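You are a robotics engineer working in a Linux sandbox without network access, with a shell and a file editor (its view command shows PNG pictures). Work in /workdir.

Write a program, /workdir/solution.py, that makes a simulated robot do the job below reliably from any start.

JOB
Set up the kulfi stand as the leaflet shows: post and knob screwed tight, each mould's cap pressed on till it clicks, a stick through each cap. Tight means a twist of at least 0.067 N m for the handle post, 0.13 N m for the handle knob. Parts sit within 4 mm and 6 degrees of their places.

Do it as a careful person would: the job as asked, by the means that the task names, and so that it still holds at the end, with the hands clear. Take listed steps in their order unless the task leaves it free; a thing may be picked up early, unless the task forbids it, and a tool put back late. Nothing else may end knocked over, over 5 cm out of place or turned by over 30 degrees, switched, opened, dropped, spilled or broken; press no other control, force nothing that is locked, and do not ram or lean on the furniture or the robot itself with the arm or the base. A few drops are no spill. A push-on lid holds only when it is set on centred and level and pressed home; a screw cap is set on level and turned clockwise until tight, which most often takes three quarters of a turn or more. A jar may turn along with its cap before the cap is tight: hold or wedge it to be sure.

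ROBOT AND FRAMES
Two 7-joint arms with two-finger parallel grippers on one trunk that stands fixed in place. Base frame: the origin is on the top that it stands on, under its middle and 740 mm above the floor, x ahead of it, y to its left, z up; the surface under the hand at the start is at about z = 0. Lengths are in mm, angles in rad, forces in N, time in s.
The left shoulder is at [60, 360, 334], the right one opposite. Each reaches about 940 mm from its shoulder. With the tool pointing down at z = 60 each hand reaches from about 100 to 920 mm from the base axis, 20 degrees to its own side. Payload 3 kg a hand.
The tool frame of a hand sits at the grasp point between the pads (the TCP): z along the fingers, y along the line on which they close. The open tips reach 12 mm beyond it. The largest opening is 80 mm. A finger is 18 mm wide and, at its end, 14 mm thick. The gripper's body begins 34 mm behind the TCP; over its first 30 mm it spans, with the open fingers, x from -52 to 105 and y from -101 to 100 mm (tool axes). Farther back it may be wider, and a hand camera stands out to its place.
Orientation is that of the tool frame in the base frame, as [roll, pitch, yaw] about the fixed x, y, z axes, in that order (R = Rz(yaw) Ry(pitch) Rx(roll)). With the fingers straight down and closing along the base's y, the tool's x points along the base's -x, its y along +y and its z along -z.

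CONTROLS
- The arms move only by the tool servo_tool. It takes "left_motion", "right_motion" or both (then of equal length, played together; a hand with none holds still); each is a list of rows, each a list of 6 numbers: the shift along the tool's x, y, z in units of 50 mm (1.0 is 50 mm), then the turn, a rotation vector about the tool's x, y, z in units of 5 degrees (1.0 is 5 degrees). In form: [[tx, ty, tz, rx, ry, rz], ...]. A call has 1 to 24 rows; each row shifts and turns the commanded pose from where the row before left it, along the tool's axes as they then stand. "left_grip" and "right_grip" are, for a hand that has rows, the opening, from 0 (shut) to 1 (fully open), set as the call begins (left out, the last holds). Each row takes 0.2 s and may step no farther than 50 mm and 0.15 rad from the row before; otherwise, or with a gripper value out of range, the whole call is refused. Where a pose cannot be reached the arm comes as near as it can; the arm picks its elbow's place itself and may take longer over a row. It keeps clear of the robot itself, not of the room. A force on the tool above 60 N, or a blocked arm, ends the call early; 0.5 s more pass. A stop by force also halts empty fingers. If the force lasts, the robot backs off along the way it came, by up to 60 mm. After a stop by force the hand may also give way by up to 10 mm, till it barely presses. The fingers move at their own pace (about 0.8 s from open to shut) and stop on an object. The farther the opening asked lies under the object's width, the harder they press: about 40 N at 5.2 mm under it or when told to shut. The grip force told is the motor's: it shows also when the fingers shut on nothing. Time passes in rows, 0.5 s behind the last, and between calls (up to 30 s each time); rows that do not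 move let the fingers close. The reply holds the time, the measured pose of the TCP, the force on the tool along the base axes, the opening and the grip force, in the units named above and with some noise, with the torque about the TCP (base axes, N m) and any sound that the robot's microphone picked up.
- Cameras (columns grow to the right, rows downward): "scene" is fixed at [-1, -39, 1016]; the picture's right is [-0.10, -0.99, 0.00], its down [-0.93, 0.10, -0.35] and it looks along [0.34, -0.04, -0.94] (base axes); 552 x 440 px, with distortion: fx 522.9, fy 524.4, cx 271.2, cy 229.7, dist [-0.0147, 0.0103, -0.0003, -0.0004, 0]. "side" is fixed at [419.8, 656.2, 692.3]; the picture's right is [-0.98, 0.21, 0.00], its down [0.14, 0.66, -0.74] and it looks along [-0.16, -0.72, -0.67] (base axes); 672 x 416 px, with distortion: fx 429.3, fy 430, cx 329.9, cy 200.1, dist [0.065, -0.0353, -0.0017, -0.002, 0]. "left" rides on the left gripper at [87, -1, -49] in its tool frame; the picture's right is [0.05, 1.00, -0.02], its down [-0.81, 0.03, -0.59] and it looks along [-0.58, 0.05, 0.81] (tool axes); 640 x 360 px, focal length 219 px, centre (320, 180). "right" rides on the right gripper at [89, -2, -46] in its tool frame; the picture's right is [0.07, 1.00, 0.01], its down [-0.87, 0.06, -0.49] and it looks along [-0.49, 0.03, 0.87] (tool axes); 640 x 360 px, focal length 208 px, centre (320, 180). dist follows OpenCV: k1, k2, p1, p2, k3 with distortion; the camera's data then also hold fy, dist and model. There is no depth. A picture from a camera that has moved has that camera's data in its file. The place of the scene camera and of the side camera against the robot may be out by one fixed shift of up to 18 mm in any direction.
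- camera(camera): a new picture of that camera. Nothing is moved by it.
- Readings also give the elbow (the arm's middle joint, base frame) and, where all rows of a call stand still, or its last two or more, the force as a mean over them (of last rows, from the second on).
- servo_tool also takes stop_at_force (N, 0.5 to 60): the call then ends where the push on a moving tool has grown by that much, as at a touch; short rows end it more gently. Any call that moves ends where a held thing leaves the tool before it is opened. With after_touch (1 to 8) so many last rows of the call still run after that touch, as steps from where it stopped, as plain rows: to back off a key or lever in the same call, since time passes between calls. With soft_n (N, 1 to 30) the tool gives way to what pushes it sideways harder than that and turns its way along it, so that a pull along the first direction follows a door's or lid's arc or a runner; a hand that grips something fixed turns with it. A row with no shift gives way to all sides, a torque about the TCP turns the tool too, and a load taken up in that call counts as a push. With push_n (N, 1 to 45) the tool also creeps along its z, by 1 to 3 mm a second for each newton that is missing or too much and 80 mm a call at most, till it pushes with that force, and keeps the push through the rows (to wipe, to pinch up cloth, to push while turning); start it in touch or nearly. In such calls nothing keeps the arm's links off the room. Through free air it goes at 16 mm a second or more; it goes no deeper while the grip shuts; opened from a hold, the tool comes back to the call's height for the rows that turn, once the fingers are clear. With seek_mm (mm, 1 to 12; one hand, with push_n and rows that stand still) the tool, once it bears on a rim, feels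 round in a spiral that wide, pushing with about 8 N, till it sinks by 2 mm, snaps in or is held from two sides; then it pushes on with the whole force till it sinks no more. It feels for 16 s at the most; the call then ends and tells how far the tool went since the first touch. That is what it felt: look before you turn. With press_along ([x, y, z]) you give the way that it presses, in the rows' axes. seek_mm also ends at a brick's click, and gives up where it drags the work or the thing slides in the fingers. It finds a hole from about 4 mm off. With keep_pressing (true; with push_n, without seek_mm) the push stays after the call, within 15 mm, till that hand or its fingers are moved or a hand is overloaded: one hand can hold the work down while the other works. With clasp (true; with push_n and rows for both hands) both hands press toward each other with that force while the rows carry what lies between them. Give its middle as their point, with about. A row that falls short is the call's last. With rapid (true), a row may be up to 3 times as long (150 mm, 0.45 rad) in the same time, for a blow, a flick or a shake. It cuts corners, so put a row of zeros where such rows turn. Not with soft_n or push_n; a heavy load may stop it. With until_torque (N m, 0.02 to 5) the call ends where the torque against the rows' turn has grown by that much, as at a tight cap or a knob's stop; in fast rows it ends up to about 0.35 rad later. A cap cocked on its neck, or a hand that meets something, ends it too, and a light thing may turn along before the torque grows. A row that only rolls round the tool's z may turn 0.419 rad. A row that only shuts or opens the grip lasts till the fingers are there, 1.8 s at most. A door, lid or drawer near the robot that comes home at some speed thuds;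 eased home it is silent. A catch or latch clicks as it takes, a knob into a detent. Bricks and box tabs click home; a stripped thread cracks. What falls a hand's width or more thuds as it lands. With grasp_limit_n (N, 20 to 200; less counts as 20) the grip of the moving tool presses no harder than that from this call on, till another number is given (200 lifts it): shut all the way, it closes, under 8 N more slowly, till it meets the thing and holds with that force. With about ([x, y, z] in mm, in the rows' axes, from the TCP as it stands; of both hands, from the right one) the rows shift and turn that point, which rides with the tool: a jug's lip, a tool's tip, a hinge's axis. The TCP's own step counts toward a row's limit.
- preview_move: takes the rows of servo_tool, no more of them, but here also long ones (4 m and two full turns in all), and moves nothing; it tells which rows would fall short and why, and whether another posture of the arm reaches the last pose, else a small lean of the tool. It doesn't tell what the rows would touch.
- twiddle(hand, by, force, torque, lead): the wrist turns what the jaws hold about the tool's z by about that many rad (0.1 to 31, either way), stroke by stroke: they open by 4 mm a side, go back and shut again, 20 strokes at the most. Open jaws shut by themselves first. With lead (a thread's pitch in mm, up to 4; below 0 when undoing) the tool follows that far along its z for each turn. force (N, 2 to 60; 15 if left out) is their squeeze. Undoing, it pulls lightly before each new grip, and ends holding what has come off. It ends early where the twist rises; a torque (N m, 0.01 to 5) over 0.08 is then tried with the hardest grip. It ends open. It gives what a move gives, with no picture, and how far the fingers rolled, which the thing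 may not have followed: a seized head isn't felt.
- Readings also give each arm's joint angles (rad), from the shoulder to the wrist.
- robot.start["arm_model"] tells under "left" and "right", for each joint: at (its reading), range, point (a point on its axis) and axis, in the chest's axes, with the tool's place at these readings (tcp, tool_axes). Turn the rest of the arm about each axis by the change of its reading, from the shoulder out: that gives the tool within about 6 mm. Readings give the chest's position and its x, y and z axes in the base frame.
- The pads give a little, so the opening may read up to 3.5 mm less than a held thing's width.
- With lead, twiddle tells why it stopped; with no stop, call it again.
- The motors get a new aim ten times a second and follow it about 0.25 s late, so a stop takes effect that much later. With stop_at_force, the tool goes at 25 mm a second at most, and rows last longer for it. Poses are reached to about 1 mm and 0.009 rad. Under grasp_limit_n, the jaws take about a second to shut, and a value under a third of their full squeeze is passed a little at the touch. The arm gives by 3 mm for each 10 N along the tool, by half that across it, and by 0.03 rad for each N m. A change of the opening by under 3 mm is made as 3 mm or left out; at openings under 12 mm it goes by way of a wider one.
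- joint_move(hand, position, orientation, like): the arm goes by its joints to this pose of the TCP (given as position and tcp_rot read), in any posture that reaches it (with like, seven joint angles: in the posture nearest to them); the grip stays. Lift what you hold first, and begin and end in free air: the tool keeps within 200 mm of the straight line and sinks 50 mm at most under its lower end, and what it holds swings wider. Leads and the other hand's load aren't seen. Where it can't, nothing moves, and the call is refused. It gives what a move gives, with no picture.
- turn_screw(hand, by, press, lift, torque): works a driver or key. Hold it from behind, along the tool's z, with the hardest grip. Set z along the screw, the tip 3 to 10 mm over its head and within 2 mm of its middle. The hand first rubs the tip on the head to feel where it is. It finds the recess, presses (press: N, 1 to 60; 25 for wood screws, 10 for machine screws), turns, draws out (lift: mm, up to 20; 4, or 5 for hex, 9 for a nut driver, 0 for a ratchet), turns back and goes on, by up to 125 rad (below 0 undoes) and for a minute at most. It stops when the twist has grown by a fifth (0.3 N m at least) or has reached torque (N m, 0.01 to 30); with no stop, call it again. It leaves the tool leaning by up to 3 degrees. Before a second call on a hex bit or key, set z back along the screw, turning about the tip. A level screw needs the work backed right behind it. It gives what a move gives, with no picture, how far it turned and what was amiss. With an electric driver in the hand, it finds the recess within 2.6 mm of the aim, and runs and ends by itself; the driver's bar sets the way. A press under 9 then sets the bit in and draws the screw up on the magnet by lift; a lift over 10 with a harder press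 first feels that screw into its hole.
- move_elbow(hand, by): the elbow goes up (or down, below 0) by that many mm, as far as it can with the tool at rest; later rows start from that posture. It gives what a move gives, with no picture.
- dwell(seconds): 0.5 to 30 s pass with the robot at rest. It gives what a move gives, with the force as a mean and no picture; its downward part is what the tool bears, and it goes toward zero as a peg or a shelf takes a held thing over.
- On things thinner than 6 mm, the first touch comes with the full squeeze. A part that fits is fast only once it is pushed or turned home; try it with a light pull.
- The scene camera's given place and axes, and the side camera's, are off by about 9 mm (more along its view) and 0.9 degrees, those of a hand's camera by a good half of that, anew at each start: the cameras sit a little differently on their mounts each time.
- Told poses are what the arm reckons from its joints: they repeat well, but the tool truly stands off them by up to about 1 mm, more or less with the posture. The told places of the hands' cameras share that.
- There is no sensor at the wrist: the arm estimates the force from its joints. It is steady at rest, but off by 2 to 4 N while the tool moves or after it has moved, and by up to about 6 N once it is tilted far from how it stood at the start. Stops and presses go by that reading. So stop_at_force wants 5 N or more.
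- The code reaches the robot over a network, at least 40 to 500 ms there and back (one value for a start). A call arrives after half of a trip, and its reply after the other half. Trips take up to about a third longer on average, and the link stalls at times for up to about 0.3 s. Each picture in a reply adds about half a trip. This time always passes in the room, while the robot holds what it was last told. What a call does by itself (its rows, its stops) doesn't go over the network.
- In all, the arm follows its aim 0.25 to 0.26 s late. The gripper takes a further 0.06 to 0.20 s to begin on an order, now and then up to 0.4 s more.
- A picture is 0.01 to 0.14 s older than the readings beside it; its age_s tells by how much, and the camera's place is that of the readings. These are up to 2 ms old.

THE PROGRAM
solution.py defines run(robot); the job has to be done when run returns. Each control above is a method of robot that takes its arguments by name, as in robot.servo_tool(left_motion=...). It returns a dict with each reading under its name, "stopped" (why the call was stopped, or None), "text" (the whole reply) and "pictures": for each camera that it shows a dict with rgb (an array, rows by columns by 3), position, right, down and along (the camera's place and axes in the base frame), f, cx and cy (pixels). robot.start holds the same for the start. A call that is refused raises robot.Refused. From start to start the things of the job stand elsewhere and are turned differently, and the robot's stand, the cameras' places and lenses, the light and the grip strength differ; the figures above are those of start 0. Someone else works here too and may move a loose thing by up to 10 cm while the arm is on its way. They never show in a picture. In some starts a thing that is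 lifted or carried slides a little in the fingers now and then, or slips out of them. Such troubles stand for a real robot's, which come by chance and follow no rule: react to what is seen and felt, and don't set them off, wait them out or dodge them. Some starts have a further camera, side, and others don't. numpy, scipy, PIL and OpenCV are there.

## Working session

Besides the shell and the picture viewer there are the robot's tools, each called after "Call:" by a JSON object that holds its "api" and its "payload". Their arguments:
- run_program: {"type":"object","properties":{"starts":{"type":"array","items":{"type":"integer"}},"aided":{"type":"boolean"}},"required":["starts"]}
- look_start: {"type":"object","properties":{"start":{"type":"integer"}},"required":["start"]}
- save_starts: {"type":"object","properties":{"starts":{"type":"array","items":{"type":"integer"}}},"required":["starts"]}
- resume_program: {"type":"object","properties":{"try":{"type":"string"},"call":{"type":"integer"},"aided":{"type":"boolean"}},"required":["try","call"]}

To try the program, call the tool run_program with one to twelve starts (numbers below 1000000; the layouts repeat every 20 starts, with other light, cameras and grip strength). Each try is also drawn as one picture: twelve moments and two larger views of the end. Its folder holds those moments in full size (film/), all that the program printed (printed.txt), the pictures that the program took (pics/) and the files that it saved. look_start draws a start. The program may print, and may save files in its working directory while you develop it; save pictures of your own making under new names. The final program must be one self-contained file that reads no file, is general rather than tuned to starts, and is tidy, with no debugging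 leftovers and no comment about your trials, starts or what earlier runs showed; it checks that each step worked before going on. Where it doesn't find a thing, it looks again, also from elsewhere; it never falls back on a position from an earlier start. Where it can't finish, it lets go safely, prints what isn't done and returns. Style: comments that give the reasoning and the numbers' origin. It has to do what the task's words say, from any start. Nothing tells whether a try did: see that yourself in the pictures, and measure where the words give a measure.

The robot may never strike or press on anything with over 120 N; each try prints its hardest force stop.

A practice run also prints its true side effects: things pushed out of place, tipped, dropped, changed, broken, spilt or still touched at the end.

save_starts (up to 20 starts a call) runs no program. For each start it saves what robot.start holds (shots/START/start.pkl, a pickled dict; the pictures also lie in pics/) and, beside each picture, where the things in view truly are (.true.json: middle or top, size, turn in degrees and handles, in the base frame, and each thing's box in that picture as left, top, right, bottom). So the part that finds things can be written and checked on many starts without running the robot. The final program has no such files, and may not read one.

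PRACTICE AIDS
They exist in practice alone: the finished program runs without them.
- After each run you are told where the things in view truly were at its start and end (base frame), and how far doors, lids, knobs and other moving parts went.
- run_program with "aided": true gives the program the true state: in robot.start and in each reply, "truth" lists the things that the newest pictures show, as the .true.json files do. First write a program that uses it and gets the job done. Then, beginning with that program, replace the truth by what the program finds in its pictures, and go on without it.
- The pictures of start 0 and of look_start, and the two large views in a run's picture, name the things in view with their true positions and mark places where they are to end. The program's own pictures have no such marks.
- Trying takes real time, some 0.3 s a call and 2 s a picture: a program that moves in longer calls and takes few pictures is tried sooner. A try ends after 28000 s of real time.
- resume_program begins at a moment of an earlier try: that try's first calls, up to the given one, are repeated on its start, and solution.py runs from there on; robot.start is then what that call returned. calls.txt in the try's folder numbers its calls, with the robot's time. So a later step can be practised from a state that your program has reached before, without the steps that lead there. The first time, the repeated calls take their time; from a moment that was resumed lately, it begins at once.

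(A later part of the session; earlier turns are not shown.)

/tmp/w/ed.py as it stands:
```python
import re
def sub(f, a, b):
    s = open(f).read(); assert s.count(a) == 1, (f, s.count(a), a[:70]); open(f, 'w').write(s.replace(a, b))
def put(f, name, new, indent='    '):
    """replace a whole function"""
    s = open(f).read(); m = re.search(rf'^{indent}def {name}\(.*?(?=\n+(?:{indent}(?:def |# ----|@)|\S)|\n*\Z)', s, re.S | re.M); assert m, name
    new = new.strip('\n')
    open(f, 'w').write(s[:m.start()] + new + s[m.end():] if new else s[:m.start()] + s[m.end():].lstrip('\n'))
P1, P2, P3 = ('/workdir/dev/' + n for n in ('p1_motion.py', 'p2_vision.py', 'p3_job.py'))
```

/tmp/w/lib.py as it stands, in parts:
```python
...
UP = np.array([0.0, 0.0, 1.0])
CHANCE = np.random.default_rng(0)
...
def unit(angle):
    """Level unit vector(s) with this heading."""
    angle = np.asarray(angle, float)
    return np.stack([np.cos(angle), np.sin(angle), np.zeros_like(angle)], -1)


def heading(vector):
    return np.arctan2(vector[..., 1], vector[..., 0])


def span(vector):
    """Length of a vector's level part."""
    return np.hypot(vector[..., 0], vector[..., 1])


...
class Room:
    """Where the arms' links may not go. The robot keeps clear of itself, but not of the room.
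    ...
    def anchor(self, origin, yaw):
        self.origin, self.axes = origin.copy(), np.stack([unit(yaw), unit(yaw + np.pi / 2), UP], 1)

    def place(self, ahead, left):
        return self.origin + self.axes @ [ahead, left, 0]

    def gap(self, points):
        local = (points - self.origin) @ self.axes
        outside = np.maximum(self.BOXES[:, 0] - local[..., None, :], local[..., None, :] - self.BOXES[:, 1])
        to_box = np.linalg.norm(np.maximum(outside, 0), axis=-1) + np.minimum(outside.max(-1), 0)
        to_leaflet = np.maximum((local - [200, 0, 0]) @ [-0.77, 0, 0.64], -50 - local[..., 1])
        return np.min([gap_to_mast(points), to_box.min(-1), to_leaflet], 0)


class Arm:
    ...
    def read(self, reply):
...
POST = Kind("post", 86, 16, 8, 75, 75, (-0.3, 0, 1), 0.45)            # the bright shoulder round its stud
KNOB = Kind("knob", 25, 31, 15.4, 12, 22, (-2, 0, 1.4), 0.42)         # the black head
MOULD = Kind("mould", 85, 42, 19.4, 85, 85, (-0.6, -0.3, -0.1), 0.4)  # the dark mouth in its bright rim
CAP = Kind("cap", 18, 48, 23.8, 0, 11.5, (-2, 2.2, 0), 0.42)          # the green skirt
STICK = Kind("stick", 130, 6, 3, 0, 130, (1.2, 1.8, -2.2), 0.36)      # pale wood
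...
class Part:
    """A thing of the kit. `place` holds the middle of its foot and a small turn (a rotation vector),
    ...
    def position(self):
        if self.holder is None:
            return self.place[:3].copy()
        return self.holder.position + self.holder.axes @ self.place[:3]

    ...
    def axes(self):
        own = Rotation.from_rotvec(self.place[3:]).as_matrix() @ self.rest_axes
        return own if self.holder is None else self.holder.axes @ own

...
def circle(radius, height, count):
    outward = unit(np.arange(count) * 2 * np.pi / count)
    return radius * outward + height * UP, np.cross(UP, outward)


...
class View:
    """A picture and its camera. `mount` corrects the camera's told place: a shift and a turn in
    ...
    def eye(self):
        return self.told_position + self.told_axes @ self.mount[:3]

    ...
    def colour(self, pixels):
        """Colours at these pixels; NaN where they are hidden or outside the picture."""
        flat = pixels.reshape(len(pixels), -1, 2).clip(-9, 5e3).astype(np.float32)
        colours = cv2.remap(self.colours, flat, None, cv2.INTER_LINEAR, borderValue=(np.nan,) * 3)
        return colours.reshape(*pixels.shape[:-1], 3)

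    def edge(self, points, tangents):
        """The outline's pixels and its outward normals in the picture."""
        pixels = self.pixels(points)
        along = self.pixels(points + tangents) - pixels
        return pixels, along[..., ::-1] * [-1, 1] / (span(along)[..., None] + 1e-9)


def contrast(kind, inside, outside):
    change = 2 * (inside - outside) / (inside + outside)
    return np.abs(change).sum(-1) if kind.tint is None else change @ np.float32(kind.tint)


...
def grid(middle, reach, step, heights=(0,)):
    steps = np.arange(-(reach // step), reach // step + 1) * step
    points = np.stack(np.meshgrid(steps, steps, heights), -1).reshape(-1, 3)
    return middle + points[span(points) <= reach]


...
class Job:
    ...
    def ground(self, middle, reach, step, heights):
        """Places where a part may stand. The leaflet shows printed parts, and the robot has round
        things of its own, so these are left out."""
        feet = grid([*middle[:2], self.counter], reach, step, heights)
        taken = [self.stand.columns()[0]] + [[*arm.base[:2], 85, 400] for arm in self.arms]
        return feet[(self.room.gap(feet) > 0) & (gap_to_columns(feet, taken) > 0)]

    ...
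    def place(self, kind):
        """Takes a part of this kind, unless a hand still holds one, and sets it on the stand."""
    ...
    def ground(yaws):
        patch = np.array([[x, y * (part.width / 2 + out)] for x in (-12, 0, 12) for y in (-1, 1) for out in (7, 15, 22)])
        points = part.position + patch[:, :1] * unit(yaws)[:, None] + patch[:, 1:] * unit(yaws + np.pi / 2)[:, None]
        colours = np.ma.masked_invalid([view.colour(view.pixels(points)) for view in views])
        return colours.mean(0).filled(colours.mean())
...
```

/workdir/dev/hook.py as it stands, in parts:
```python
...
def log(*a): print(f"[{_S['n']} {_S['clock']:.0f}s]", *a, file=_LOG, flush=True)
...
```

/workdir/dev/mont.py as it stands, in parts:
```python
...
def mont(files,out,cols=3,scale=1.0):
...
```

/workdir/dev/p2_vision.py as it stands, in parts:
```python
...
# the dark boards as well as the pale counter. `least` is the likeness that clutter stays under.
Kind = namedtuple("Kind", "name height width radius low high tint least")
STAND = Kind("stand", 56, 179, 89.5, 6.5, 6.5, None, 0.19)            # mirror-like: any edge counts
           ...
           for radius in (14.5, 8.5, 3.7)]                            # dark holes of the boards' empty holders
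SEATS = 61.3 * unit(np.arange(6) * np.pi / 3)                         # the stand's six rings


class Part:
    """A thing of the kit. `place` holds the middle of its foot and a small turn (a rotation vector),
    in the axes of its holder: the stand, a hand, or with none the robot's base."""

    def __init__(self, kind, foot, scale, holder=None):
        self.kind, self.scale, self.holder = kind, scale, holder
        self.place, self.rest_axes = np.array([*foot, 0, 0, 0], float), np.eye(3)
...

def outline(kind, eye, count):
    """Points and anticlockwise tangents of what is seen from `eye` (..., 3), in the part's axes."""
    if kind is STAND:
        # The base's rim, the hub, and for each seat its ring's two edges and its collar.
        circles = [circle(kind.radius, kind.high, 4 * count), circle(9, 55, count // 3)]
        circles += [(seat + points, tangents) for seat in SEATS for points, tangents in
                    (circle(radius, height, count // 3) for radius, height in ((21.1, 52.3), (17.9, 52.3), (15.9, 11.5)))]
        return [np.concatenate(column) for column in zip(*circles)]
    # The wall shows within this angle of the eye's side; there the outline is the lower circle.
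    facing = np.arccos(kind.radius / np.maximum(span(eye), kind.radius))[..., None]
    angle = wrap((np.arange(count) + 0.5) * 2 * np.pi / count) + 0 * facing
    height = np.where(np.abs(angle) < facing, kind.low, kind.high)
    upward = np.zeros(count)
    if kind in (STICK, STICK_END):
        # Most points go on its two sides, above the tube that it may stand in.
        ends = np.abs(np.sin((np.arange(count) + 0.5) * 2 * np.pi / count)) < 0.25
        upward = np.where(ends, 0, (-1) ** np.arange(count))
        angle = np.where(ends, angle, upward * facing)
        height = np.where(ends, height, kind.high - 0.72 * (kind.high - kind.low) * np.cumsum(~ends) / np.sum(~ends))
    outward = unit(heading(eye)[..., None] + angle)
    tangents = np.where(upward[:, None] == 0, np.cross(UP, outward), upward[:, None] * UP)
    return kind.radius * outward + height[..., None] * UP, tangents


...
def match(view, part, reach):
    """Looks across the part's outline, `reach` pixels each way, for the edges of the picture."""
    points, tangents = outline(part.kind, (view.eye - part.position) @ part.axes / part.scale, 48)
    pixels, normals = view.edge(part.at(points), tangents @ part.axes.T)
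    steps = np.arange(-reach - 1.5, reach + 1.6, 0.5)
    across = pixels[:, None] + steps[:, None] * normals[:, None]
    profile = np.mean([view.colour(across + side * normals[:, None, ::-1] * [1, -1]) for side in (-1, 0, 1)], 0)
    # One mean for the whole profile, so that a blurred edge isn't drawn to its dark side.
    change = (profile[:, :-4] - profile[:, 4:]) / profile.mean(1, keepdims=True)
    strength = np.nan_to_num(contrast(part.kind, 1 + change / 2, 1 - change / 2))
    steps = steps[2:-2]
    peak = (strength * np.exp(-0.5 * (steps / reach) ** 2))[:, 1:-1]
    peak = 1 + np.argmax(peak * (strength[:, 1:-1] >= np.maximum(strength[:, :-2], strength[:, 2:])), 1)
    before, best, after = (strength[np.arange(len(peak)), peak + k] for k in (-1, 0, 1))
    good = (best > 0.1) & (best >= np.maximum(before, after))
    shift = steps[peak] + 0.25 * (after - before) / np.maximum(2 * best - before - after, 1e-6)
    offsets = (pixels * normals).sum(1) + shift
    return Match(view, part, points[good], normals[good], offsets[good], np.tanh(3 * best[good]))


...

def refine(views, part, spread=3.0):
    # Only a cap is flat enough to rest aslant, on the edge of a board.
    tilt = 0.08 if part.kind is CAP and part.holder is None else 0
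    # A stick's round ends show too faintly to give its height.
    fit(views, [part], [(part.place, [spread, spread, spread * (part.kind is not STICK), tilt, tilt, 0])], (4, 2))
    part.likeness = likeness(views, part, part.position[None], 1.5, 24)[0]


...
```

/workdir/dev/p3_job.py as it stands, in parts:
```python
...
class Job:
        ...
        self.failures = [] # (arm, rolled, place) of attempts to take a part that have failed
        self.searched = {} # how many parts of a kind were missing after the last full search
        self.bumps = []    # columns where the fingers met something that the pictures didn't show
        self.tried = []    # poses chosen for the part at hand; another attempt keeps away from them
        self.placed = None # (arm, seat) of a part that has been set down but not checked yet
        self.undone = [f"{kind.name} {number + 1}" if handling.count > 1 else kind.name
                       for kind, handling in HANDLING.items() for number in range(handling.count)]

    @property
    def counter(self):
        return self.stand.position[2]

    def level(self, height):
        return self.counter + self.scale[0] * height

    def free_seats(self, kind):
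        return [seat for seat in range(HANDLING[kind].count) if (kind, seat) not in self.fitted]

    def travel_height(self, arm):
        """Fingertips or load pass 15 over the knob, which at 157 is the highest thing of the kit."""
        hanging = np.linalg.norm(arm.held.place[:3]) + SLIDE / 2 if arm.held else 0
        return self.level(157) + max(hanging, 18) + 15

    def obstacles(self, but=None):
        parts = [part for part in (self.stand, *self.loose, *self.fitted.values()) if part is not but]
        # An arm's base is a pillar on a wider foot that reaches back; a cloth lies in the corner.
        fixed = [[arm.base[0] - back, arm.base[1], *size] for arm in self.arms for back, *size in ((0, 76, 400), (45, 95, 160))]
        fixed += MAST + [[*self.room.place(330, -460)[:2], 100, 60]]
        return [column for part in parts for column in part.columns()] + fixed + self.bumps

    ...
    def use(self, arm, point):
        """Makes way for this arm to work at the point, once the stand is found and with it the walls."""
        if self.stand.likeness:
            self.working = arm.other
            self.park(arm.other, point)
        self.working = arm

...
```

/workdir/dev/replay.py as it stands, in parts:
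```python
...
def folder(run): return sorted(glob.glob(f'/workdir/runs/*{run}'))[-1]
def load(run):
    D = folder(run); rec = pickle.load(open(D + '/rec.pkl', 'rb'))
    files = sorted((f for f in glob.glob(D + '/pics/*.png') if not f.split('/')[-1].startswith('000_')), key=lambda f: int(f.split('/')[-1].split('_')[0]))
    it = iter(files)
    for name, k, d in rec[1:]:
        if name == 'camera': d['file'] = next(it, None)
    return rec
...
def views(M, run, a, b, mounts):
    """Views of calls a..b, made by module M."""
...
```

```bash
cd /workdir && cat > /tmp/w/drops.py <<'E'
import sys,re,pickle; sys.path[:0]=['/workdir/dev','/tmp/w']
import replay, numpy as np, lib as M
NAMES={'mould':'kulfi mould','stick':'kulfi stick','post':'handle post','knob':'handle knob','cap':'kulfi mould cap'}
def nums(s): return np.array(s.split(),float)
out=[]
for run in ['042_start%d'%n for n in (20,21,22,25,27,30)]:
    L=open(replay.folder(run)+'/log.txt').read()
    mounts={}
    for m in re.finditer(r'< calibrate (\w+) = \[(.*?)\] \[(.*?)\] ([\d.]+)',L):
        mounts[m[1]]=nums(m[2])/[1,1,1,57,57,57]; stand=nums(m[3]); scale=float(m[4])
    allv=replay.views(M,run,0,1e9,mounts)
    for m in re.finditer(r'\[(\d+) \d+s\] DROP (\w+) \[(.*?)\](?:(?!DROP).)*?\[(\d+) \d+s\] DROPEND',L,re.S):
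        a,b=int(m[1]),int(m[4]); vs=[v for v in allv if a<=v.n<=b]
        before=[v for v in allv if v.n<a][-1].truth
        if not vs: continue
        T=[t for t in vs[-1].truth if t['name']==NAMES[m[2]]]
        new=[t for t in T if not any(np.linalg.norm(np.subtract(t['centre'],o['centre']))<5 for o in before if o['name']==t['name'])]
        at=nums(m[3])
        print(len(out),run[-2:],m[2],len(vs),'stand',stand[:3].round(),'drop',at.round(),[(np.subtract(t['centre'],stand[:3]).round().tolist(),t['tilt'],'d',round(np.hypot(*(t['centre']-at)[:2]))) for t in new])
        out.append(dict(run=run,kind=m[2],at=at,stand=stand,scale=scale,truth=vs[-1].truth,new=new,views=[dict(v.__dict__,colours=v.colours.astype(np.float16)) for v in vs]))
pickle.dump(out,open('/tmp/w/drops.pkl','wb'))
E
python3 /tmp/w/drops.py | sed 's/\.0//g; s/\. / /g; s/  */ /g'
```

```text
0 20 post 3 stand [299 -29 0.] drop [299 -29 234.] [([-7, 51, 46], 29, 'd', 51)]
1 20 knob 3 stand [299 -29 0.] drop [299 -29 192.] [([-196, -96, 14], 90, 'd', 218)]
2 20 mould 3 stand [299 -29 0.] drop [454 233 248.] [([160, 262, 23], 82, 'd', 5)]
3 20 mould 3 stand [299 -29 0.] drop [250 -73 249.] [([-66, -349, 20], 91, 'd', 305)]
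4 20 cap 3 stand [299 -29 0.] drop [ 400 -178 186.] []
5 20 cap 3 stand [299 -29 0.] drop [ 326 -291 190.] []
6 20 stick 3 stand [299 -29 0.] drop [304 -50 284.] [([32, -44, 33], 59, 'd', 36)]
7 20 stick 3 stand [299 -29 0.] drop [289 -41 284.] [([3, 18, 51], 90, 'd', 33), ([35, -52, 29], 63, 'd', 60)]
8 20 stick 3 stand [299 -29 0.] drop [ 445 -208 284.] [([177, -255, 68], 2, 'd', 82)]
9 20 stick 3 stand [299 -29 0.] drop [ 450 -174 285.] []
10 21 post 3 stand [318 -63 -10.] drop [318 -64 254.] [([35, -92, 18], 90, 'd', 98)]
11 21 knob 3 stand [318 -63 -10.] drop [287 -44 207.] [([-111, 87, 14], 0, 'd', 105)]
12 21 mould 3 stand [318 -63 -10.] drop [376 -31 272.] [([175, 172, 27], 82, 'd', 182), ([112, 26, 18], 82, 'd', 55)]
13 21 mould 3 stand [318 -63 -10.] drop [376 -30 273.] [([173, 67, 18], 82, 'd', 120)]
14 21 cap 3 stand [318 -63 -10.] drop [318 2 201.] []
15 21 cap 3 stand [318 -63 -10.] drop [ 224 -511 201.] []
16 21 cap 3 stand [318 -63 -10.] drop [ 399 -116 199.] []
17 21 stick 3 stand [318 -63 -10.] drop [ 276 -105 313.] [([-11, -62, 35], 62, 'd', 37)]
18 21 stick 3 stand [318 -63 -10.] drop [ 347 -138 313.] [([54, -58, 14], 83, 'd', 30)]
19 21 stick 3 stand [318 -63 -10.] drop [ 443 -422 313.] [([54, -368, 12], 90, 'd', 71)]
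20 21 stick 3 stand [318 -63 -10.] drop [261 -97 313.] [([26, -88, 63], 75, 'd', 99)]
21 22 post 3 stand [286 14 -2.] drop [233 205 257.] [([-50, 214, 53], 0, 'd', 23)]
22 22 mould 3 stand [286 14 -2.] drop [354 192 273.] []
23 22 mould 3 stand [286 14 -2.] drop [339 135 271.] [([70, 187, 53], 0, 'd', 68)]
24 22 cap 3 stand [286 14 -2.] drop [ 510 -351 203.] []
25 22 cap 3 stand [286 14 -2.] drop [280 78 206.] [([23, 1, 64], 156, 'd', 69)]
26 22 stick 3 stand [286 14 -2.] drop [347 -38 312.] [([126, -41, 3], 90, 'd', 66)]
27 22 stick 3 stand [286 14 -2.] drop [ 452 -267 312.] []
28 22 stick 3 stand [286 14 -2.] drop [228 41 314.] [([73, -113, 11], 90, 'd', 192)]
29 22 stick 3 stand [286 14 -2.] drop [ 389 -101 312.] [([112, -143, 11], 90, 'd', 29)]
30 25 post 3 stand [312 -74 -3.] drop [257 87 252.] [([-102, 263, 23], 103, 'd', 113)]
31 25 knob 3 stand [312 -74 -3.] drop [312 -74 208.] [([-208, 148, 15], 90, 'd', 255)]
32 25 mould 3 stand [312 -74 -3.] drop [384 27 270.] [([78, 105, 21], 90, 'd', 7)]
33 25 mould 3 stand [312 -74 -3.] drop [367 -43 270.] [([26, 29, 70], 82, 'd', 29)]
34 25 cap 3 stand [312 -74 -3.] drop [ 354 -346 201.] []
35 25 cap 3 stand [312 -74 -3.] drop [258 -42 202.] []
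36 25 stick 3 stand [312 -74 -3.] drop [ 258 -107 309.] [([-138, -20, 7], 86, 'd', 84)]
37 25 stick 3 stand [312 -74 -3.] drop [ 258 -106 309.] [([1, -64, 42], 53, 'd', 64)]
38 25 stick 3 stand [312 -74 -3.] drop [ 332 -151 308.] [([29, -115, 3], 90, 'd', 39)]
39 25 stick 3 stand [312 -74 -3.] drop [ 436 -265 309.] [([228, -216, 7], 94, 'd', 107)]
40 27 post 3 stand [319 -58 -4.] drop [291 35 244.] [([-63, 174, 50], 0, 'd', 88)]
41 27 knob 3 stand [319 -58 -4.] drop [319 -58 198.] [([-81, -60, 15], 90, 'd', 101)]
42 27 mould 3 stand [319 -58 -4.] drop [413 130 259.] [([133, 274, 39], 107, 'd', 94)]
43 27 mould 3 stand [319 -58 -4.] drop [382 22 257.] []
44 27 cap 3 stand [319 -58 -4.] drop [ 395 -127 195.] []
45 27 cap 3 stand [319 -58 -4.] drop [368 -26 194.] []
46 27 cap 3 stand [319 -58 -4.] drop [ 404 -362 193.] []
47 27 stick 3 stand [319 -58 -4.] drop [320 -66 296.] [([49, -51, 18], 97, 'd', 64)]
48 27 stick 3 stand [319 -58 -4.] drop [263 -31 296.] [([21, -61, 15], 100, 'd', 117)]
49 27 stick 3 stand [319 -58 -4.] drop [264 -31 296.] [([-55, -0, 11], 90, 'd', 27)]
50 27 stick 3 stand [319 -58 -4.] drop [263 -32 297.] [([-59, -44, 16], 83, 'd', 70), ([-13, -59, 16], 93, 'd', 95)]
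51 30 post 3 stand [321 38 -6.] drop [322 74 254.] [([13, 26, 62], 90, 'd', 16)]
52 30 knob 3 stand [321 38 -6.] drop [268 285 206.] [([-42, 275, 21], 0, 'd', 30)]
53 30 mould 3 stand [321 38 -6.] drop [381 58 269.] [([74, 133, 26], 82, 'd', 114)]
54 30 mould 3 stand [321 38 -6.] drop [403 332 270.] []
55 30 cap 3 stand [321 38 -6.] drop [ 284 -170 201.] []
56 30 cap 3 stand [321 38 -6.] drop [ 262 -100 199.] []
57 30 stick 3 stand [321 38 -6.] drop [267 0 310.] [([-130, 36, 7], 86, 'd', 106)]
58 30 stick 3 stand [321 38 -6.] drop [294 -17 311.] [([115, -55, 3], 90, 'd', 142)]
59 30 stick 3 stand [321 38 -6.] drop [268 0 309.] [([-52, -19, 33], 118, 'd', 19)]
60 30 stick 3 stand [321 38 -6.] drop [ 448 -144 309.] [([175, -176, 11], 90, 'd', 48)]
```

```bash
cd /workdir && cat > /tmp/w/dd.py <<'E'
import sys,pickle; sys.path[:0]=['/workdir/dev','/tmp/w']
import numpy as np, cv2, lib as M, mont
np.set_printoptions(precision=2,suppress=True,linewidth=200)
D=pickle.load(open('/tmp/w/drops.pkl','rb'))
def views(d):
    out=[]
    for s in d['views']:
        v=M.View.__new__(M.View); v.__dict__.update(s); v.colours=s['colours'].astype(np.float32); out.append(v)
    return out
def img(v): return np.ascontiguousarray(np.nan_to_num(v.colours-15).clip(0,255).astype(np.uint8)[...,::-1])
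NAMES={'mould':'kulfi mould','stick':'kulfi stick','post':'handle post','knob':'handle knob','cap':'kulfi mould cap'}
E
python3 - <<'E'
import sys; sys.path.insert(0,'/tmp/w')
from dd import *
ims=[]
for i in (5,16,25,35,46,56,13,29,39,50,58,30):
    im=img(views(D[i])[1]); cv2.putText(im,str(i),(5,25),0,0.9,(0,255,255),2); ims.append(im)
mont.mont(ims,'v/a.png',3,0.95)
E
```

```text
(no output)
```

View /workdir/v/a.png

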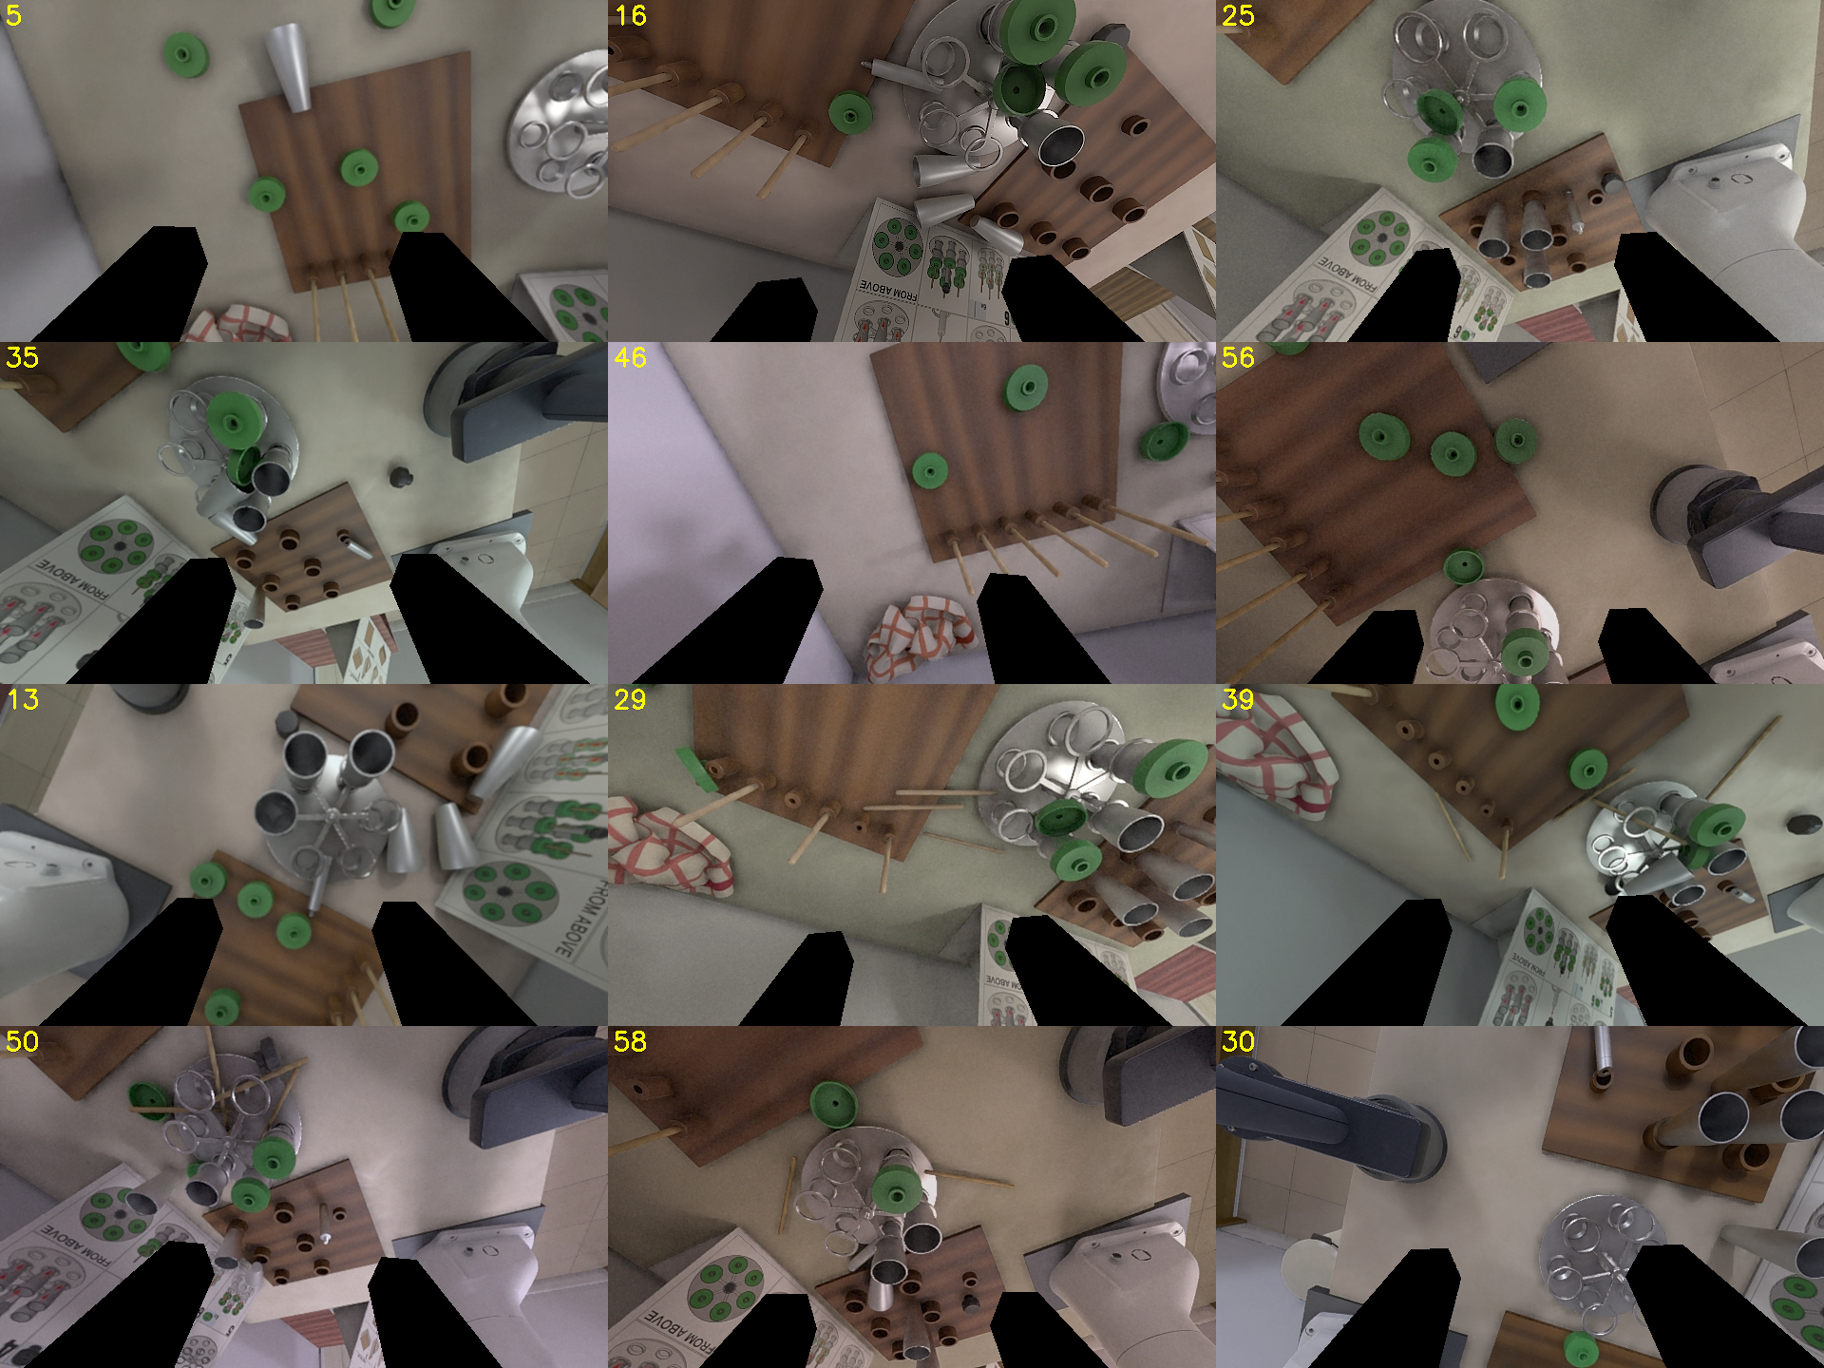

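```bash
cd /workdir && mkdir -p dev/old5 && cp dev/p?_*.py dev/old5/ && python3 - <<'E'
import sys; sys.path.insert(0,'/tmp/w')
from ed import *
sub(P2,'''Kind = namedtuple("Kind", "name height width radius low high tint least")''','''Kind = namedtuple("Kind", "name height width radius low high tint least profile", defaults=[None])''')
sub(P2,'''SEATS = 61.3 * unit(np.arange(6) * np.pi / 3)                         # the stand's six rings
''','''SEATS = 61.3 * unit(np.arange(6) * np.pi / 3)                         # the stand's six rings
# A part that has fallen over shows its whole `profile`: (radius, height) from its foot up.
FALLEN = {kind: kind._replace(tint=tint, least=least, profile=profile) for kind, tint, least, profile in (
    (POST, None, 0.3, ((8, 0), (8, 75), (3, 75), (3, 86))),
    (KNOB, KNOB.tint, 0.42, ((8, 0), (8, 11), (15.4, 11), (15.4, 22), (13, 25))),
    (MOULD, None, 0.3, ((9.5, 0), (20.8, 85))),
    (CAP, CAP.tint, 0.42, ((23.8, 0), (23.8, 11.5))),
    (STICK, STICK.tint, 0.36, ((3, 1), (3, 129))))}
''')
sub(P2,'''    @property
    def width(self):''','''    @property
    def fallen(self):
        return self.axes[2, 2] < 0.9

    @property
    def look(self):
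        return FALLEN[self.kind] if self.fallen else self.kind

    @property
    def middle(self):
        return self.at(UP * self.kind.height / 2)

    @property
    def width(self):''')
sub(P2,'''def outline(kind, eye, count):
    """Points and anticlockwise tangents of what is seen from `eye` (..., 3), in the part's axes."""
''','''def silhouette(profile, eye, shares):
    """The points at these shares of the way round a turned profile, as seen from `eye` (..., 3)."""
    corners = np.array([*profile, *np.multiply(profile, (-1, 1))[::-1], profile[0]])
    lengths = np.r_[0, np.cumsum(span(np.diff(corners, axis=0)))]
    aside, height, radius = (np.interp(shares * lengths[-1], lengths, values) for values in (*corners.T, np.abs(corners[:, 0])))
    # Of an end that faces the eye, the far half of its rim stands out; else the near half.
    nearer = np.sqrt(np.abs(radius ** 2 - aside ** 2)) * np.sign((height - height.mean()) * (height - eye[..., 2:]))
    toward = unit(heading(eye))[..., None, :]
    return nearer[..., None] * toward + aside[:, None] * np.cross(UP, toward) + height[:, None] * UP


def outline(kind, eye, count):
    """Points and anticlockwise tangents of what is seen from `eye` (..., 3), in the part's axes."""
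    if kind.profile:
        points, ahead = (silhouette(kind.profile, eye, (np.arange(count) + start) / count) for start in (0.5, 0.52))
        return points, ahead - points
''')
put(P2,'likeness','''
def likeness(views, part, feet, slack=2.5, count=12, turns=None):
    """How much each of many places looks like the part, from about 0 (nothing) to 1. With `turns`,
    it has other axes at each place.

    Colours are compared `slack` mm to each side of the outline. A straight edge scores nothing,
    since its far side counts against it, and a printed picture doesn't keep its place when it is
    seen from elsewhere.
    """
    kind, total, seen = part.look, np.zeros(len(feet)), np.zeros(len(feet))
    turns = np.broadcast_to(part.axes if turns is None else turns, (len(feet), 3, 3))
    middle = feet + part.scale * (kind.low + kind.high) / 2 * turns[..., 2]
    for view in views:
        shown = np.flatnonzero((np.abs(view.pixels(middle) - view.centre) < view.centre + 20).all(1))
        for some in np.array_split(shown, len(shown) // 4000 + 1) if len(shown) else []:
            eyes = np.einsum("ni,nij->nj", view.eye - feet[some], turns[some]) / part.scale
            points, tangents = (local @ turns[some].swapaxes(1, 2) for local in outline(kind, eyes, count))
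            pixels, normals = view.edge(feet[some, None] + part.scale * points, tangents)
            reach = np.maximum(1, slack * view.focal / np.linalg.norm(view.eye - middle[some], axis=1))
            step = normals * reach[:, None, None]
            votes = np.tanh(2.5 * contrast(kind, view.colour(pixels - step), view.colour(pixels + step)))
            if kind.tint is None:
                # Clutter changes along the outline as much as across it.
                step = step[..., ::-1] * [1, -1]
                votes -= np.tanh(2.5 * contrast(kind, view.colour(pixels - step), view.colour(pixels + step)))
            total[some] += np.nansum(votes, 1) / votes.shape[1]
            seen[some] += np.isfinite(votes).mean(1)
    return total / np.maximum(seen, 0.7 * min(len(views), 3))
''','')
sub(P2,'''    points, tangents = outline(part.kind, (view.eye - part.position) @ part.axes / part.scale, 48)''','''    points, tangents = outline(part.look, (view.eye - part.position) @ part.axes / part.scale, 48)''')
sub(P2,'''contrast(part.kind, 1 + change / 2''','''contrast(part.look, 1 + change / 2''')
E
dev/build
cat > /tmp/w/t1.py <<'E'
from dd import *
from scipy.spatial.transform import Rotation as R
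import time
# true poses: heading by search at the true centre and tilt
cases=[]
for i,d in enumerate(D):
    vs=views(d); sc=np.array([d['scale']])
    for kind in (M.POST,M.KNOB,M.MOULD,M.STICK):
        for t in d['truth']:
            if t['name']==NAMES[kind.name] and t['tilt']>20 and M.span(np.array(t['centre'])-d['at'])<220:
                cases.append((i,kind,t))
groups={}
for i,k,t in cases: groups.setdefault((D[i]['run'],k.name,tuple(np.round(np.array(t['centre'])/4)),t['tilt']),[]).append((i,k,t))
out=[]; ims=[]
for key,g in groups.items():
    hs=np.radians(np.arange(0,360,1.)); tot=0
    for i,k,t in g:
        turns=R.from_euler('yz',np.c_[np.full(len(hs),np.radians(t['tilt'])),hs]).as_matrix(); sc=np.array([D[i]['scale']])
        p=M.Part(k,np.zeros(3),sc); p.rest_axes=turns[0]
        tot=tot+M.likeness(views(D[i]),p,t['centre']-turns[:,:,2]*sc*k.height/2,2.5,40,turns)
    b=np.argmax(tot)
    for i,k,t in g[:3]: out.append((i,k.name,np.array(t['centre']),turns[b],t['tilt']))
    i,k,t=g[0]; p=M.Part(k,t['centre']-turns[b][:,2]*sc*k.height/2,sc); p.rest_axes=turns[b]
    v=max(views(D[i]),key=lambda v:M.likeness([v],p,p.position[None])[0]); im=cv2.resize(img(v),None,fx=3,fy=3,interpolation=cv2.INTER_CUBIC)
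    for q in v.pixels(p.at(M.outline(p.look,(v.eye-p.position)@p.axes/sc,30)[0])): cv2.circle(im,tuple(np.round(q*3+1).astype(int)),1,(0,0,255),-1)
    c=np.round(v.pixels(p.middle)*3).astype(int); im=cv2.copyMakeBorder(im,500,500,500,500,0)[c[1]+380:c[1]+620,c[0]+380:c[0]+620].copy()
    if k is not M.STICK and im.shape[:2]==(240,240): cv2.putText(im,f'{i} {t["tilt"]}',(3,15),0,0.5,(0,255,255)); ims.append((255*(im/255.)**0.7).astype(np.uint8))
pickle.dump(out,open('/tmp/w/cases.pkl','wb')); print(len(out),len(groups),len(ims))
while len(ims)%7: ims.append(0*ims[0])
cv2.imwrite('/workdir/v/a.png',np.vstack([np.hstack(ims[i:i+7]) for i in range(0,len(ims),7)]))
E
cd /tmp/w && python3 t1.py
```

```text
1697 /tmp/w/lib.py
92 47 21
```

View /workdir/v/a.png

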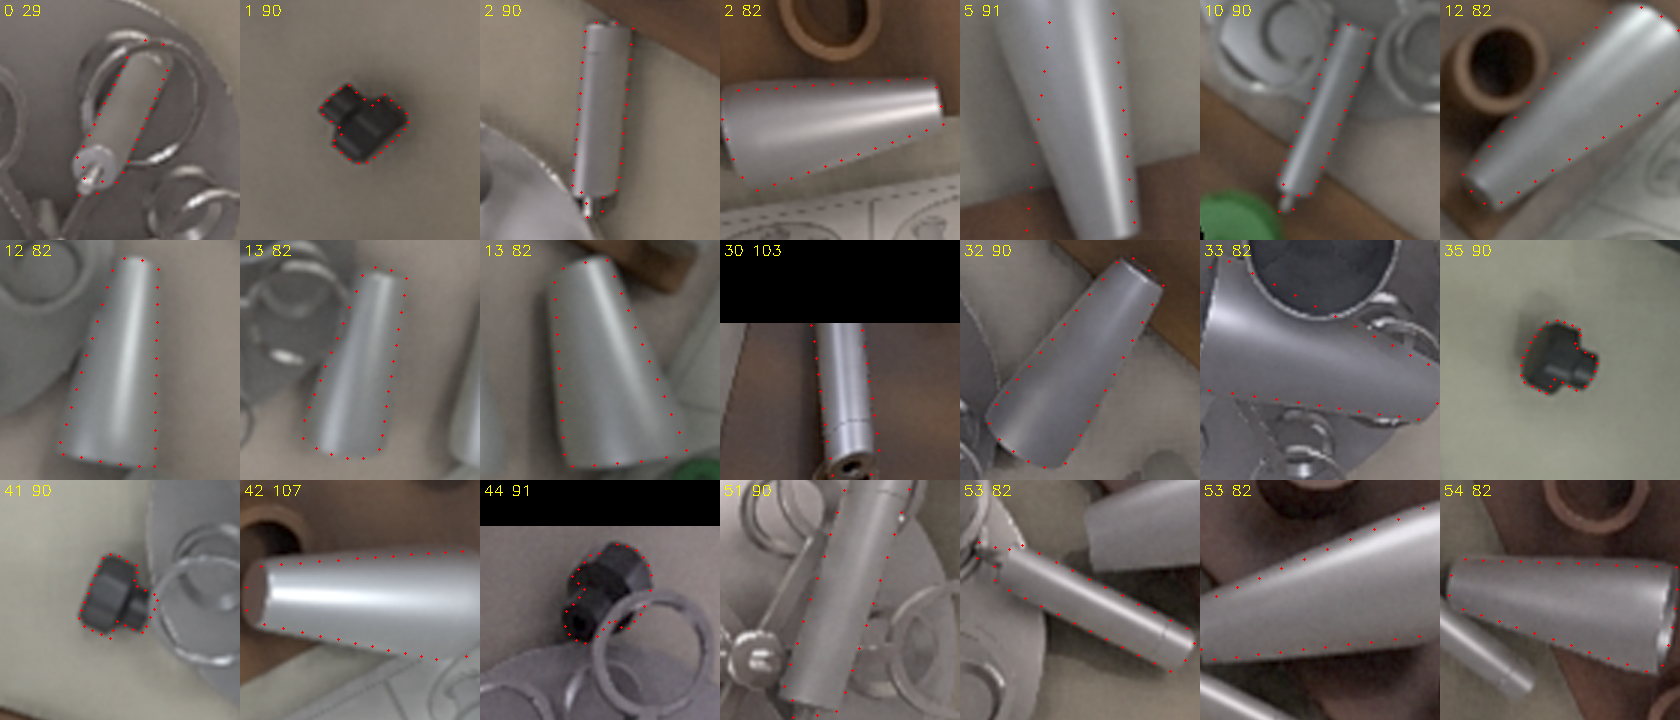

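```bash
cd /workdir && python3 - <<'E'
import sys; sys.path.insert(0,'/tmp/w')
from ed import *
sub(P2,'''def refine(views, part, spread=3.0):''','''def spot_fallen(views, kind, scale, ground):
    """The likest part of this kind that lies on its side, over any of these places. Of many chance
    guesses, the better half are shaken, less in each round, and keep what suits them best."""
    part, radius = Part(kind, ground[0], scale), scale[0] * np.mean(FALLEN[kind].profile, 0)[0]
    part.rest_axes = Rotation.from_euler("y", np.pi / 2).as_matrix()

    def judge(guesses, slack, count):
        turns = Rotation.from_euler("yz", guesses[:, 3:]).as_matrix()
        return likeness(views, part, guesses[:, :3] - scale * kind.height / 2 * turns[..., 2], slack, count, turns)

    # A guess is [x, y, z of the middle, tilt, heading].
    guesses = np.c_[CHANCE.choice(ground, 150000), np.zeros((150000, 2))]
    guesses += CHANCE.normal([0, 0, radius + 2, np.pi / 2, 0], [1, 1, 2, 0.1, 10], guesses.shape)
    guesses = guesses[np.argsort(-judge(guesses, 3, 12))[:1024]]
    for shake in np.geomspace(5, 0.7, 14):
        tries = guesses[:, None] + CHANCE.normal(0, shake, (len(guesses), 8192 // len(guesses), 5)) * [1, 1, 1, *[2 / kind.height] * 2]
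        tries[:, 0] = guesses
        tries[..., 2] = np.maximum(tries[..., 2], ground[:, 2].min() + radius)
        scores = judge(tries.reshape(-1, 5), 1.5 + shake / 4, 24).reshape(len(tries), -1)
        guesses = tries[np.arange(len(tries)), scores.argmax(1)][np.argsort(-scores.max(1))[:max(len(tries) // 2, 32)]]
    part.rest_axes = Rotation.from_euler("yz", guesses[0, 3:]).as_matrix()
    part.place[:3] = guesses[0, :3] - scale * kind.height / 2 * part.axes[:, 2]
    part.likeness = scores.max()
    return part


def refine(views, part, spread=3.0):''')
E
dev/build
cat > /tmp/w/t2.py <<'E'
from dd import *
from scipy.spatial.transform import Rotation as R
C=pickle.load(open('/tmp/w/cases.pkl','rb')); K={k.name:k for k in M.FALLEN}
V={i:views(D[i]) for i in {c[0] for c in C}}
for name,tints in (('mould',[None,(-3,0,3),(-6,0,6),(-3,-3,6),(-6,-2,8),(-6,0,6.5),(-6,0,5.5)]),('post',[None,(-3,0,3),(-6,0,6),(-3,-3,6),(-6,0,7),(-3,0,4),(-.3,0,1)]),('stick',[M.STICK.tint,(2,0,-1.8),(2,2,-4),(1.5,3,-4),(1,3.5,-4),(0,4.5,-4),(2,2.7,-4)])):
    k=K[name]
    for t in tints:
        M.FALLEN[k]=M.FALLEN[k]._replace(tint=t); s=[]
        for i,n,c,ax,tilt in C:
            if n!=name or M.span(c-D[i]['stand'][:3])<85: continue
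            sc=np.array([D[i]['scale']]); best=0
            for a in (ax,R.from_euler('z',np.pi).as_matrix()@ax):
                p=M.Part(k,c-a[:,2]*sc*k.height/2,sc); p.rest_axes=a
                best=max(best,M.likeness(V[i],p,M.grid(p.position,1.5,0.5),1.5,24).max())
            s.append(best)
        print(name,t,len(s),np.percentile(s,[0,10,25,50,90]))
E
cd /tmp/w; python3 t2.py
```

```text
1723 /tmp/w/lib.py
mould None 21 [0.2  0.31 0.38 0.44 0.59]
mould (-3, 0, 3) 21 [0.23 0.29 0.31 0.37 0.54]
mould (-6, 0, 6) 21 [0.29 0.43 0.5  0.57 0.73]
mould (-3, -3, 6) 21 [0.26 0.37 0.41 0.47 0.65]
mould (-6, -2, 8) 21 [0.3  0.46 0.54 0.61 0.77]
mould (-6, 0, 6.5) 21 [0.32 0.45 0.56 0.68 0.8 ]
mould (-6, 0, 5.5) 21 [0.21 0.26 0.36 0.45 0.64]
post None 10 [0.28 0.33 0.4  0.44 0.49]
post (-3, 0, 3) 10 [0.31 0.32 0.35 0.43 0.48]
post (-6, 0, 6) 10 [0.46 0.48 0.5  0.59 0.7 ]
post (-3, -3, 6) 10 [0.44 0.44 0.47 0.53 0.64]
post (-6, 0, 7) 10 [0.44 0.53 0.62 0.71 0.79]
post (-3, 0, 4) 10 [0.34 0.5  0.57 0.65 0.68]
post (-0.3, 0, 1) 10 [0.16 0.34 0.37 0.42 0.51]
stick (1.2, 1.8, -2.2) 21 [0.33 0.48 0.57 0.7  0.78]
stick (2, 0, -1.8) 21 [0.06 0.2  0.49 0.64 0.78]
stick (2, 2, -4) 21 [0.   0.11 0.65 0.79 0.94]
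stick (1.5, 3, -4) 21 [0.2  0.41 0.64 0.83 0.92]
stick (1, 3.5, -4) 21 [0.23 0.44 0.6  0.82 0.91]
stick (0, 4.5, -4) 21 [0.29 0.38 0.53 0.8  0.87]
stick (2, 2.7, -4) 21 [0.27 0.5  0.65 0.86 0.93]
```

```bash
cat > /tmp/w/t3.py <<'E'
from dd import *
import time
C=pickle.load(open('/tmp/w/cases.pkl','rb')); K={k.name:k for k in M.FALLEN}
name=sys.argv[1]; k=K[name]
if len(sys.argv)>2: M.FALLEN[k]=M.FALLEN[k]._replace(tint=eval(sys.argv[2]))
hit=[];false=[];miss=[]; t0=time.time(); n=0
for i,d in enumerate(D):
    cs=[c for c in C if c[0]==i and c[1]==name]
    if not cs and i%3: continue
    st=[t for t in D[[e['run'] for e in D].index(d['run'])]['truth'] if t['name']=='kulfi stick']; yaw=np.radians(np.median([t['yaw'] for t in st])-90)
    room=M.Room(); room.anchor(d['stand'][:3]*[1,1,0],yaw)
    g=M.grid(np.array([*d['at'][:2],d['stand'][2]]),230,2.5,(0,8)); g=g[(room.gap(g)>0)&(M.span(g-d['stand'][:3])>60)]
    p=M.spot_fallen(views(d),k,np.array([d['scale']]),g); n+=1
    T=[t for t in d['truth'] if t['name']==NAMES[name]]; t=min(T,key=lambda t:np.linalg.norm(t['centre']-p.middle)) if T else dict(centre=np.zeros(3))
    e=(p.middle-t['centre'])@p.axes; tilt=np.degrees(np.arccos(p.axes[2,2]))
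    c=[c for c in cs if np.linalg.norm(c[2]-p.middle)<25]
    if np.linalg.norm(e)<25: hit.append(f'{i}:{p.likeness:.2f}({M.span(e):.1f},{e[2]:.0f},{tilt-t["tilt"] if name!="stick" else abs(tilt-90)-abs(t["tilt"]-90):.0f}°{"F" if c and name!="stick" and c[0][3][:,2]@p.axes[:,2]<0.9 else ""})')
    else: (miss if any(M.span(c[2]-d['stand'][:3])>85 for c in cs) else false).append(f'{i}:{p.likeness:.2f}')
print(name,M.FALLEN[k].tint,f'{(time.time()-t0)/n:.1f}s'); print(' hit',*hit); print(' miss',*miss); print(' false',*false)
E
cd /tmp/w; export OMP_NUM_THREADS=1; (python3 t3.py mould "(-6,0,6.5)"; python3 t3.py post "(-6,0,7)") > o1 & (python3 t3.py stick "(1.6,2.3,-3.2)"; python3 t3.py knob) > o2; wait; cat o1 o2
```

```text
mould (-6, 0, 6.5) 2.3s
 hit 2:0.95(1.6,1,-0°) 12:0.81(1.8,-2,1°) 13:0.82(1.5,-1,4°) 14:0.90(2.3,-1,-1°) 16:0.76(1.2,0,3°) 18:0.71(2.1,0,2°) 32:0.81(2.3,-1,2°) 33:0.75(5.7,-1,-2°) 35:0.65(1.8,-10,-11°) 36:0.62(6.5,-2,-0°) 42:0.78(1.7,-11,-3°) 53:0.84(5.0,-3,1°) 54:0.81(0.8,-1,1°) 57:0.58(18.7,6,6°F) 58:0.58(5.6,-5,35°F)
 miss 5:0.60 43:0.68
 false 0:0.83 3:0.72 6:0.73 9:0.57 15:0.62 21:0.69 24:0.56 27:0.57 30:0.62 39:0.61 45:0.49 48:0.55 51:0.55 60:0.55
post (-6, 0, 7) 2.2s
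 hit 2:0.81(0.7,-1,1°) 6:0.84(1.5,-3,-5°) 10:0.82(0.3,1,-5°) 11:0.81(1.9,-6,-10°F) 12:0.84(12.1,1,-29°F) 18:0.85(1.2,1,-0°) 30:0.95(0.9,2,-27°F) 53:0.82(1.2,-3,-9°) 54:0.66(5.6,4,-16°F) 57:0.74(3.9,-4,-11°)
 miss 3:0.55
 false 0:0.57 1:0.57 9:0.59 15:0.60 21:0.66 24:0.66 27:0.62 33:0.70 36:0.71 39:0.58 42:0.73 45:0.53 48:0.61 51:0.51 60:0.55
stick (1.6, 2.3, -3.2) 2.3s
 hit 6:0.95(1.3,4,1°) 7:0.96(0.6,1,1°) 8:0.83(2.5,0,-1°) 9:0.84(2.7,1,-0°) 18:0.79(1.1,-1,-1°) 19:0.62(2.3,-2,3°) 20:0.70(0.9,-7,5°) 26:0.69(0.2,0,1°) 27:0.63(2.7,-4,6°) 28:0.52(2.3,-3,4°) 29:0.72(0.2,0,0°) 36:0.84(0.6,-0,0°) 37:0.85(0.8,-0,-0°) 38:0.88(1.3,1,0°) 39:0.85(0.6,0,0°) 47:0.70(1.5,-4,-7°) 49:0.68(1.1,-1,1°) 50:0.82(1.5,1,-1°) 57:0.91(1.1,2,2°) 58:0.88(1.1,-2,1°) 59:0.91(0.6,-1,2°) 60:0.90(1.3,1,0°)
 miss
 false 0:0.49 3:0.49 12:0.52 15:0.42 17:0.52 21:0.52 24:0.43 30:0.50 33:0.53 42:0.50 45:0.50 48:0.62 51:0.31 54:0.34
knob (-2, 0, 1.4) 2.1s
 hit 1:0.66(0.4,-1,3°) 3:0.66(0.9,-1,2°) 18:0.42(3.2,2,66°) 21:0.59(3.7,-4,106°) 35:0.66(0.1,-1,5°) 36:0.62(1.9,-2,4°) 41:0.66(0.4,0,3°) 43:0.60(0.9,1,-5°) 44:0.52(0.9,-0,4°) 47:0.62(2.0,1,3°) 54:0.57(3.1,-4,117°)
 miss 6:0.51 45:0.60
 false 0:0.47 9:0.36 12:0.48 15:0.43 24:0.43 27:0.44 30:0.49 33:0.46 39:0.38 42:0.57 48:0.59 51:0.47 57:0.36 60:0.38
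```

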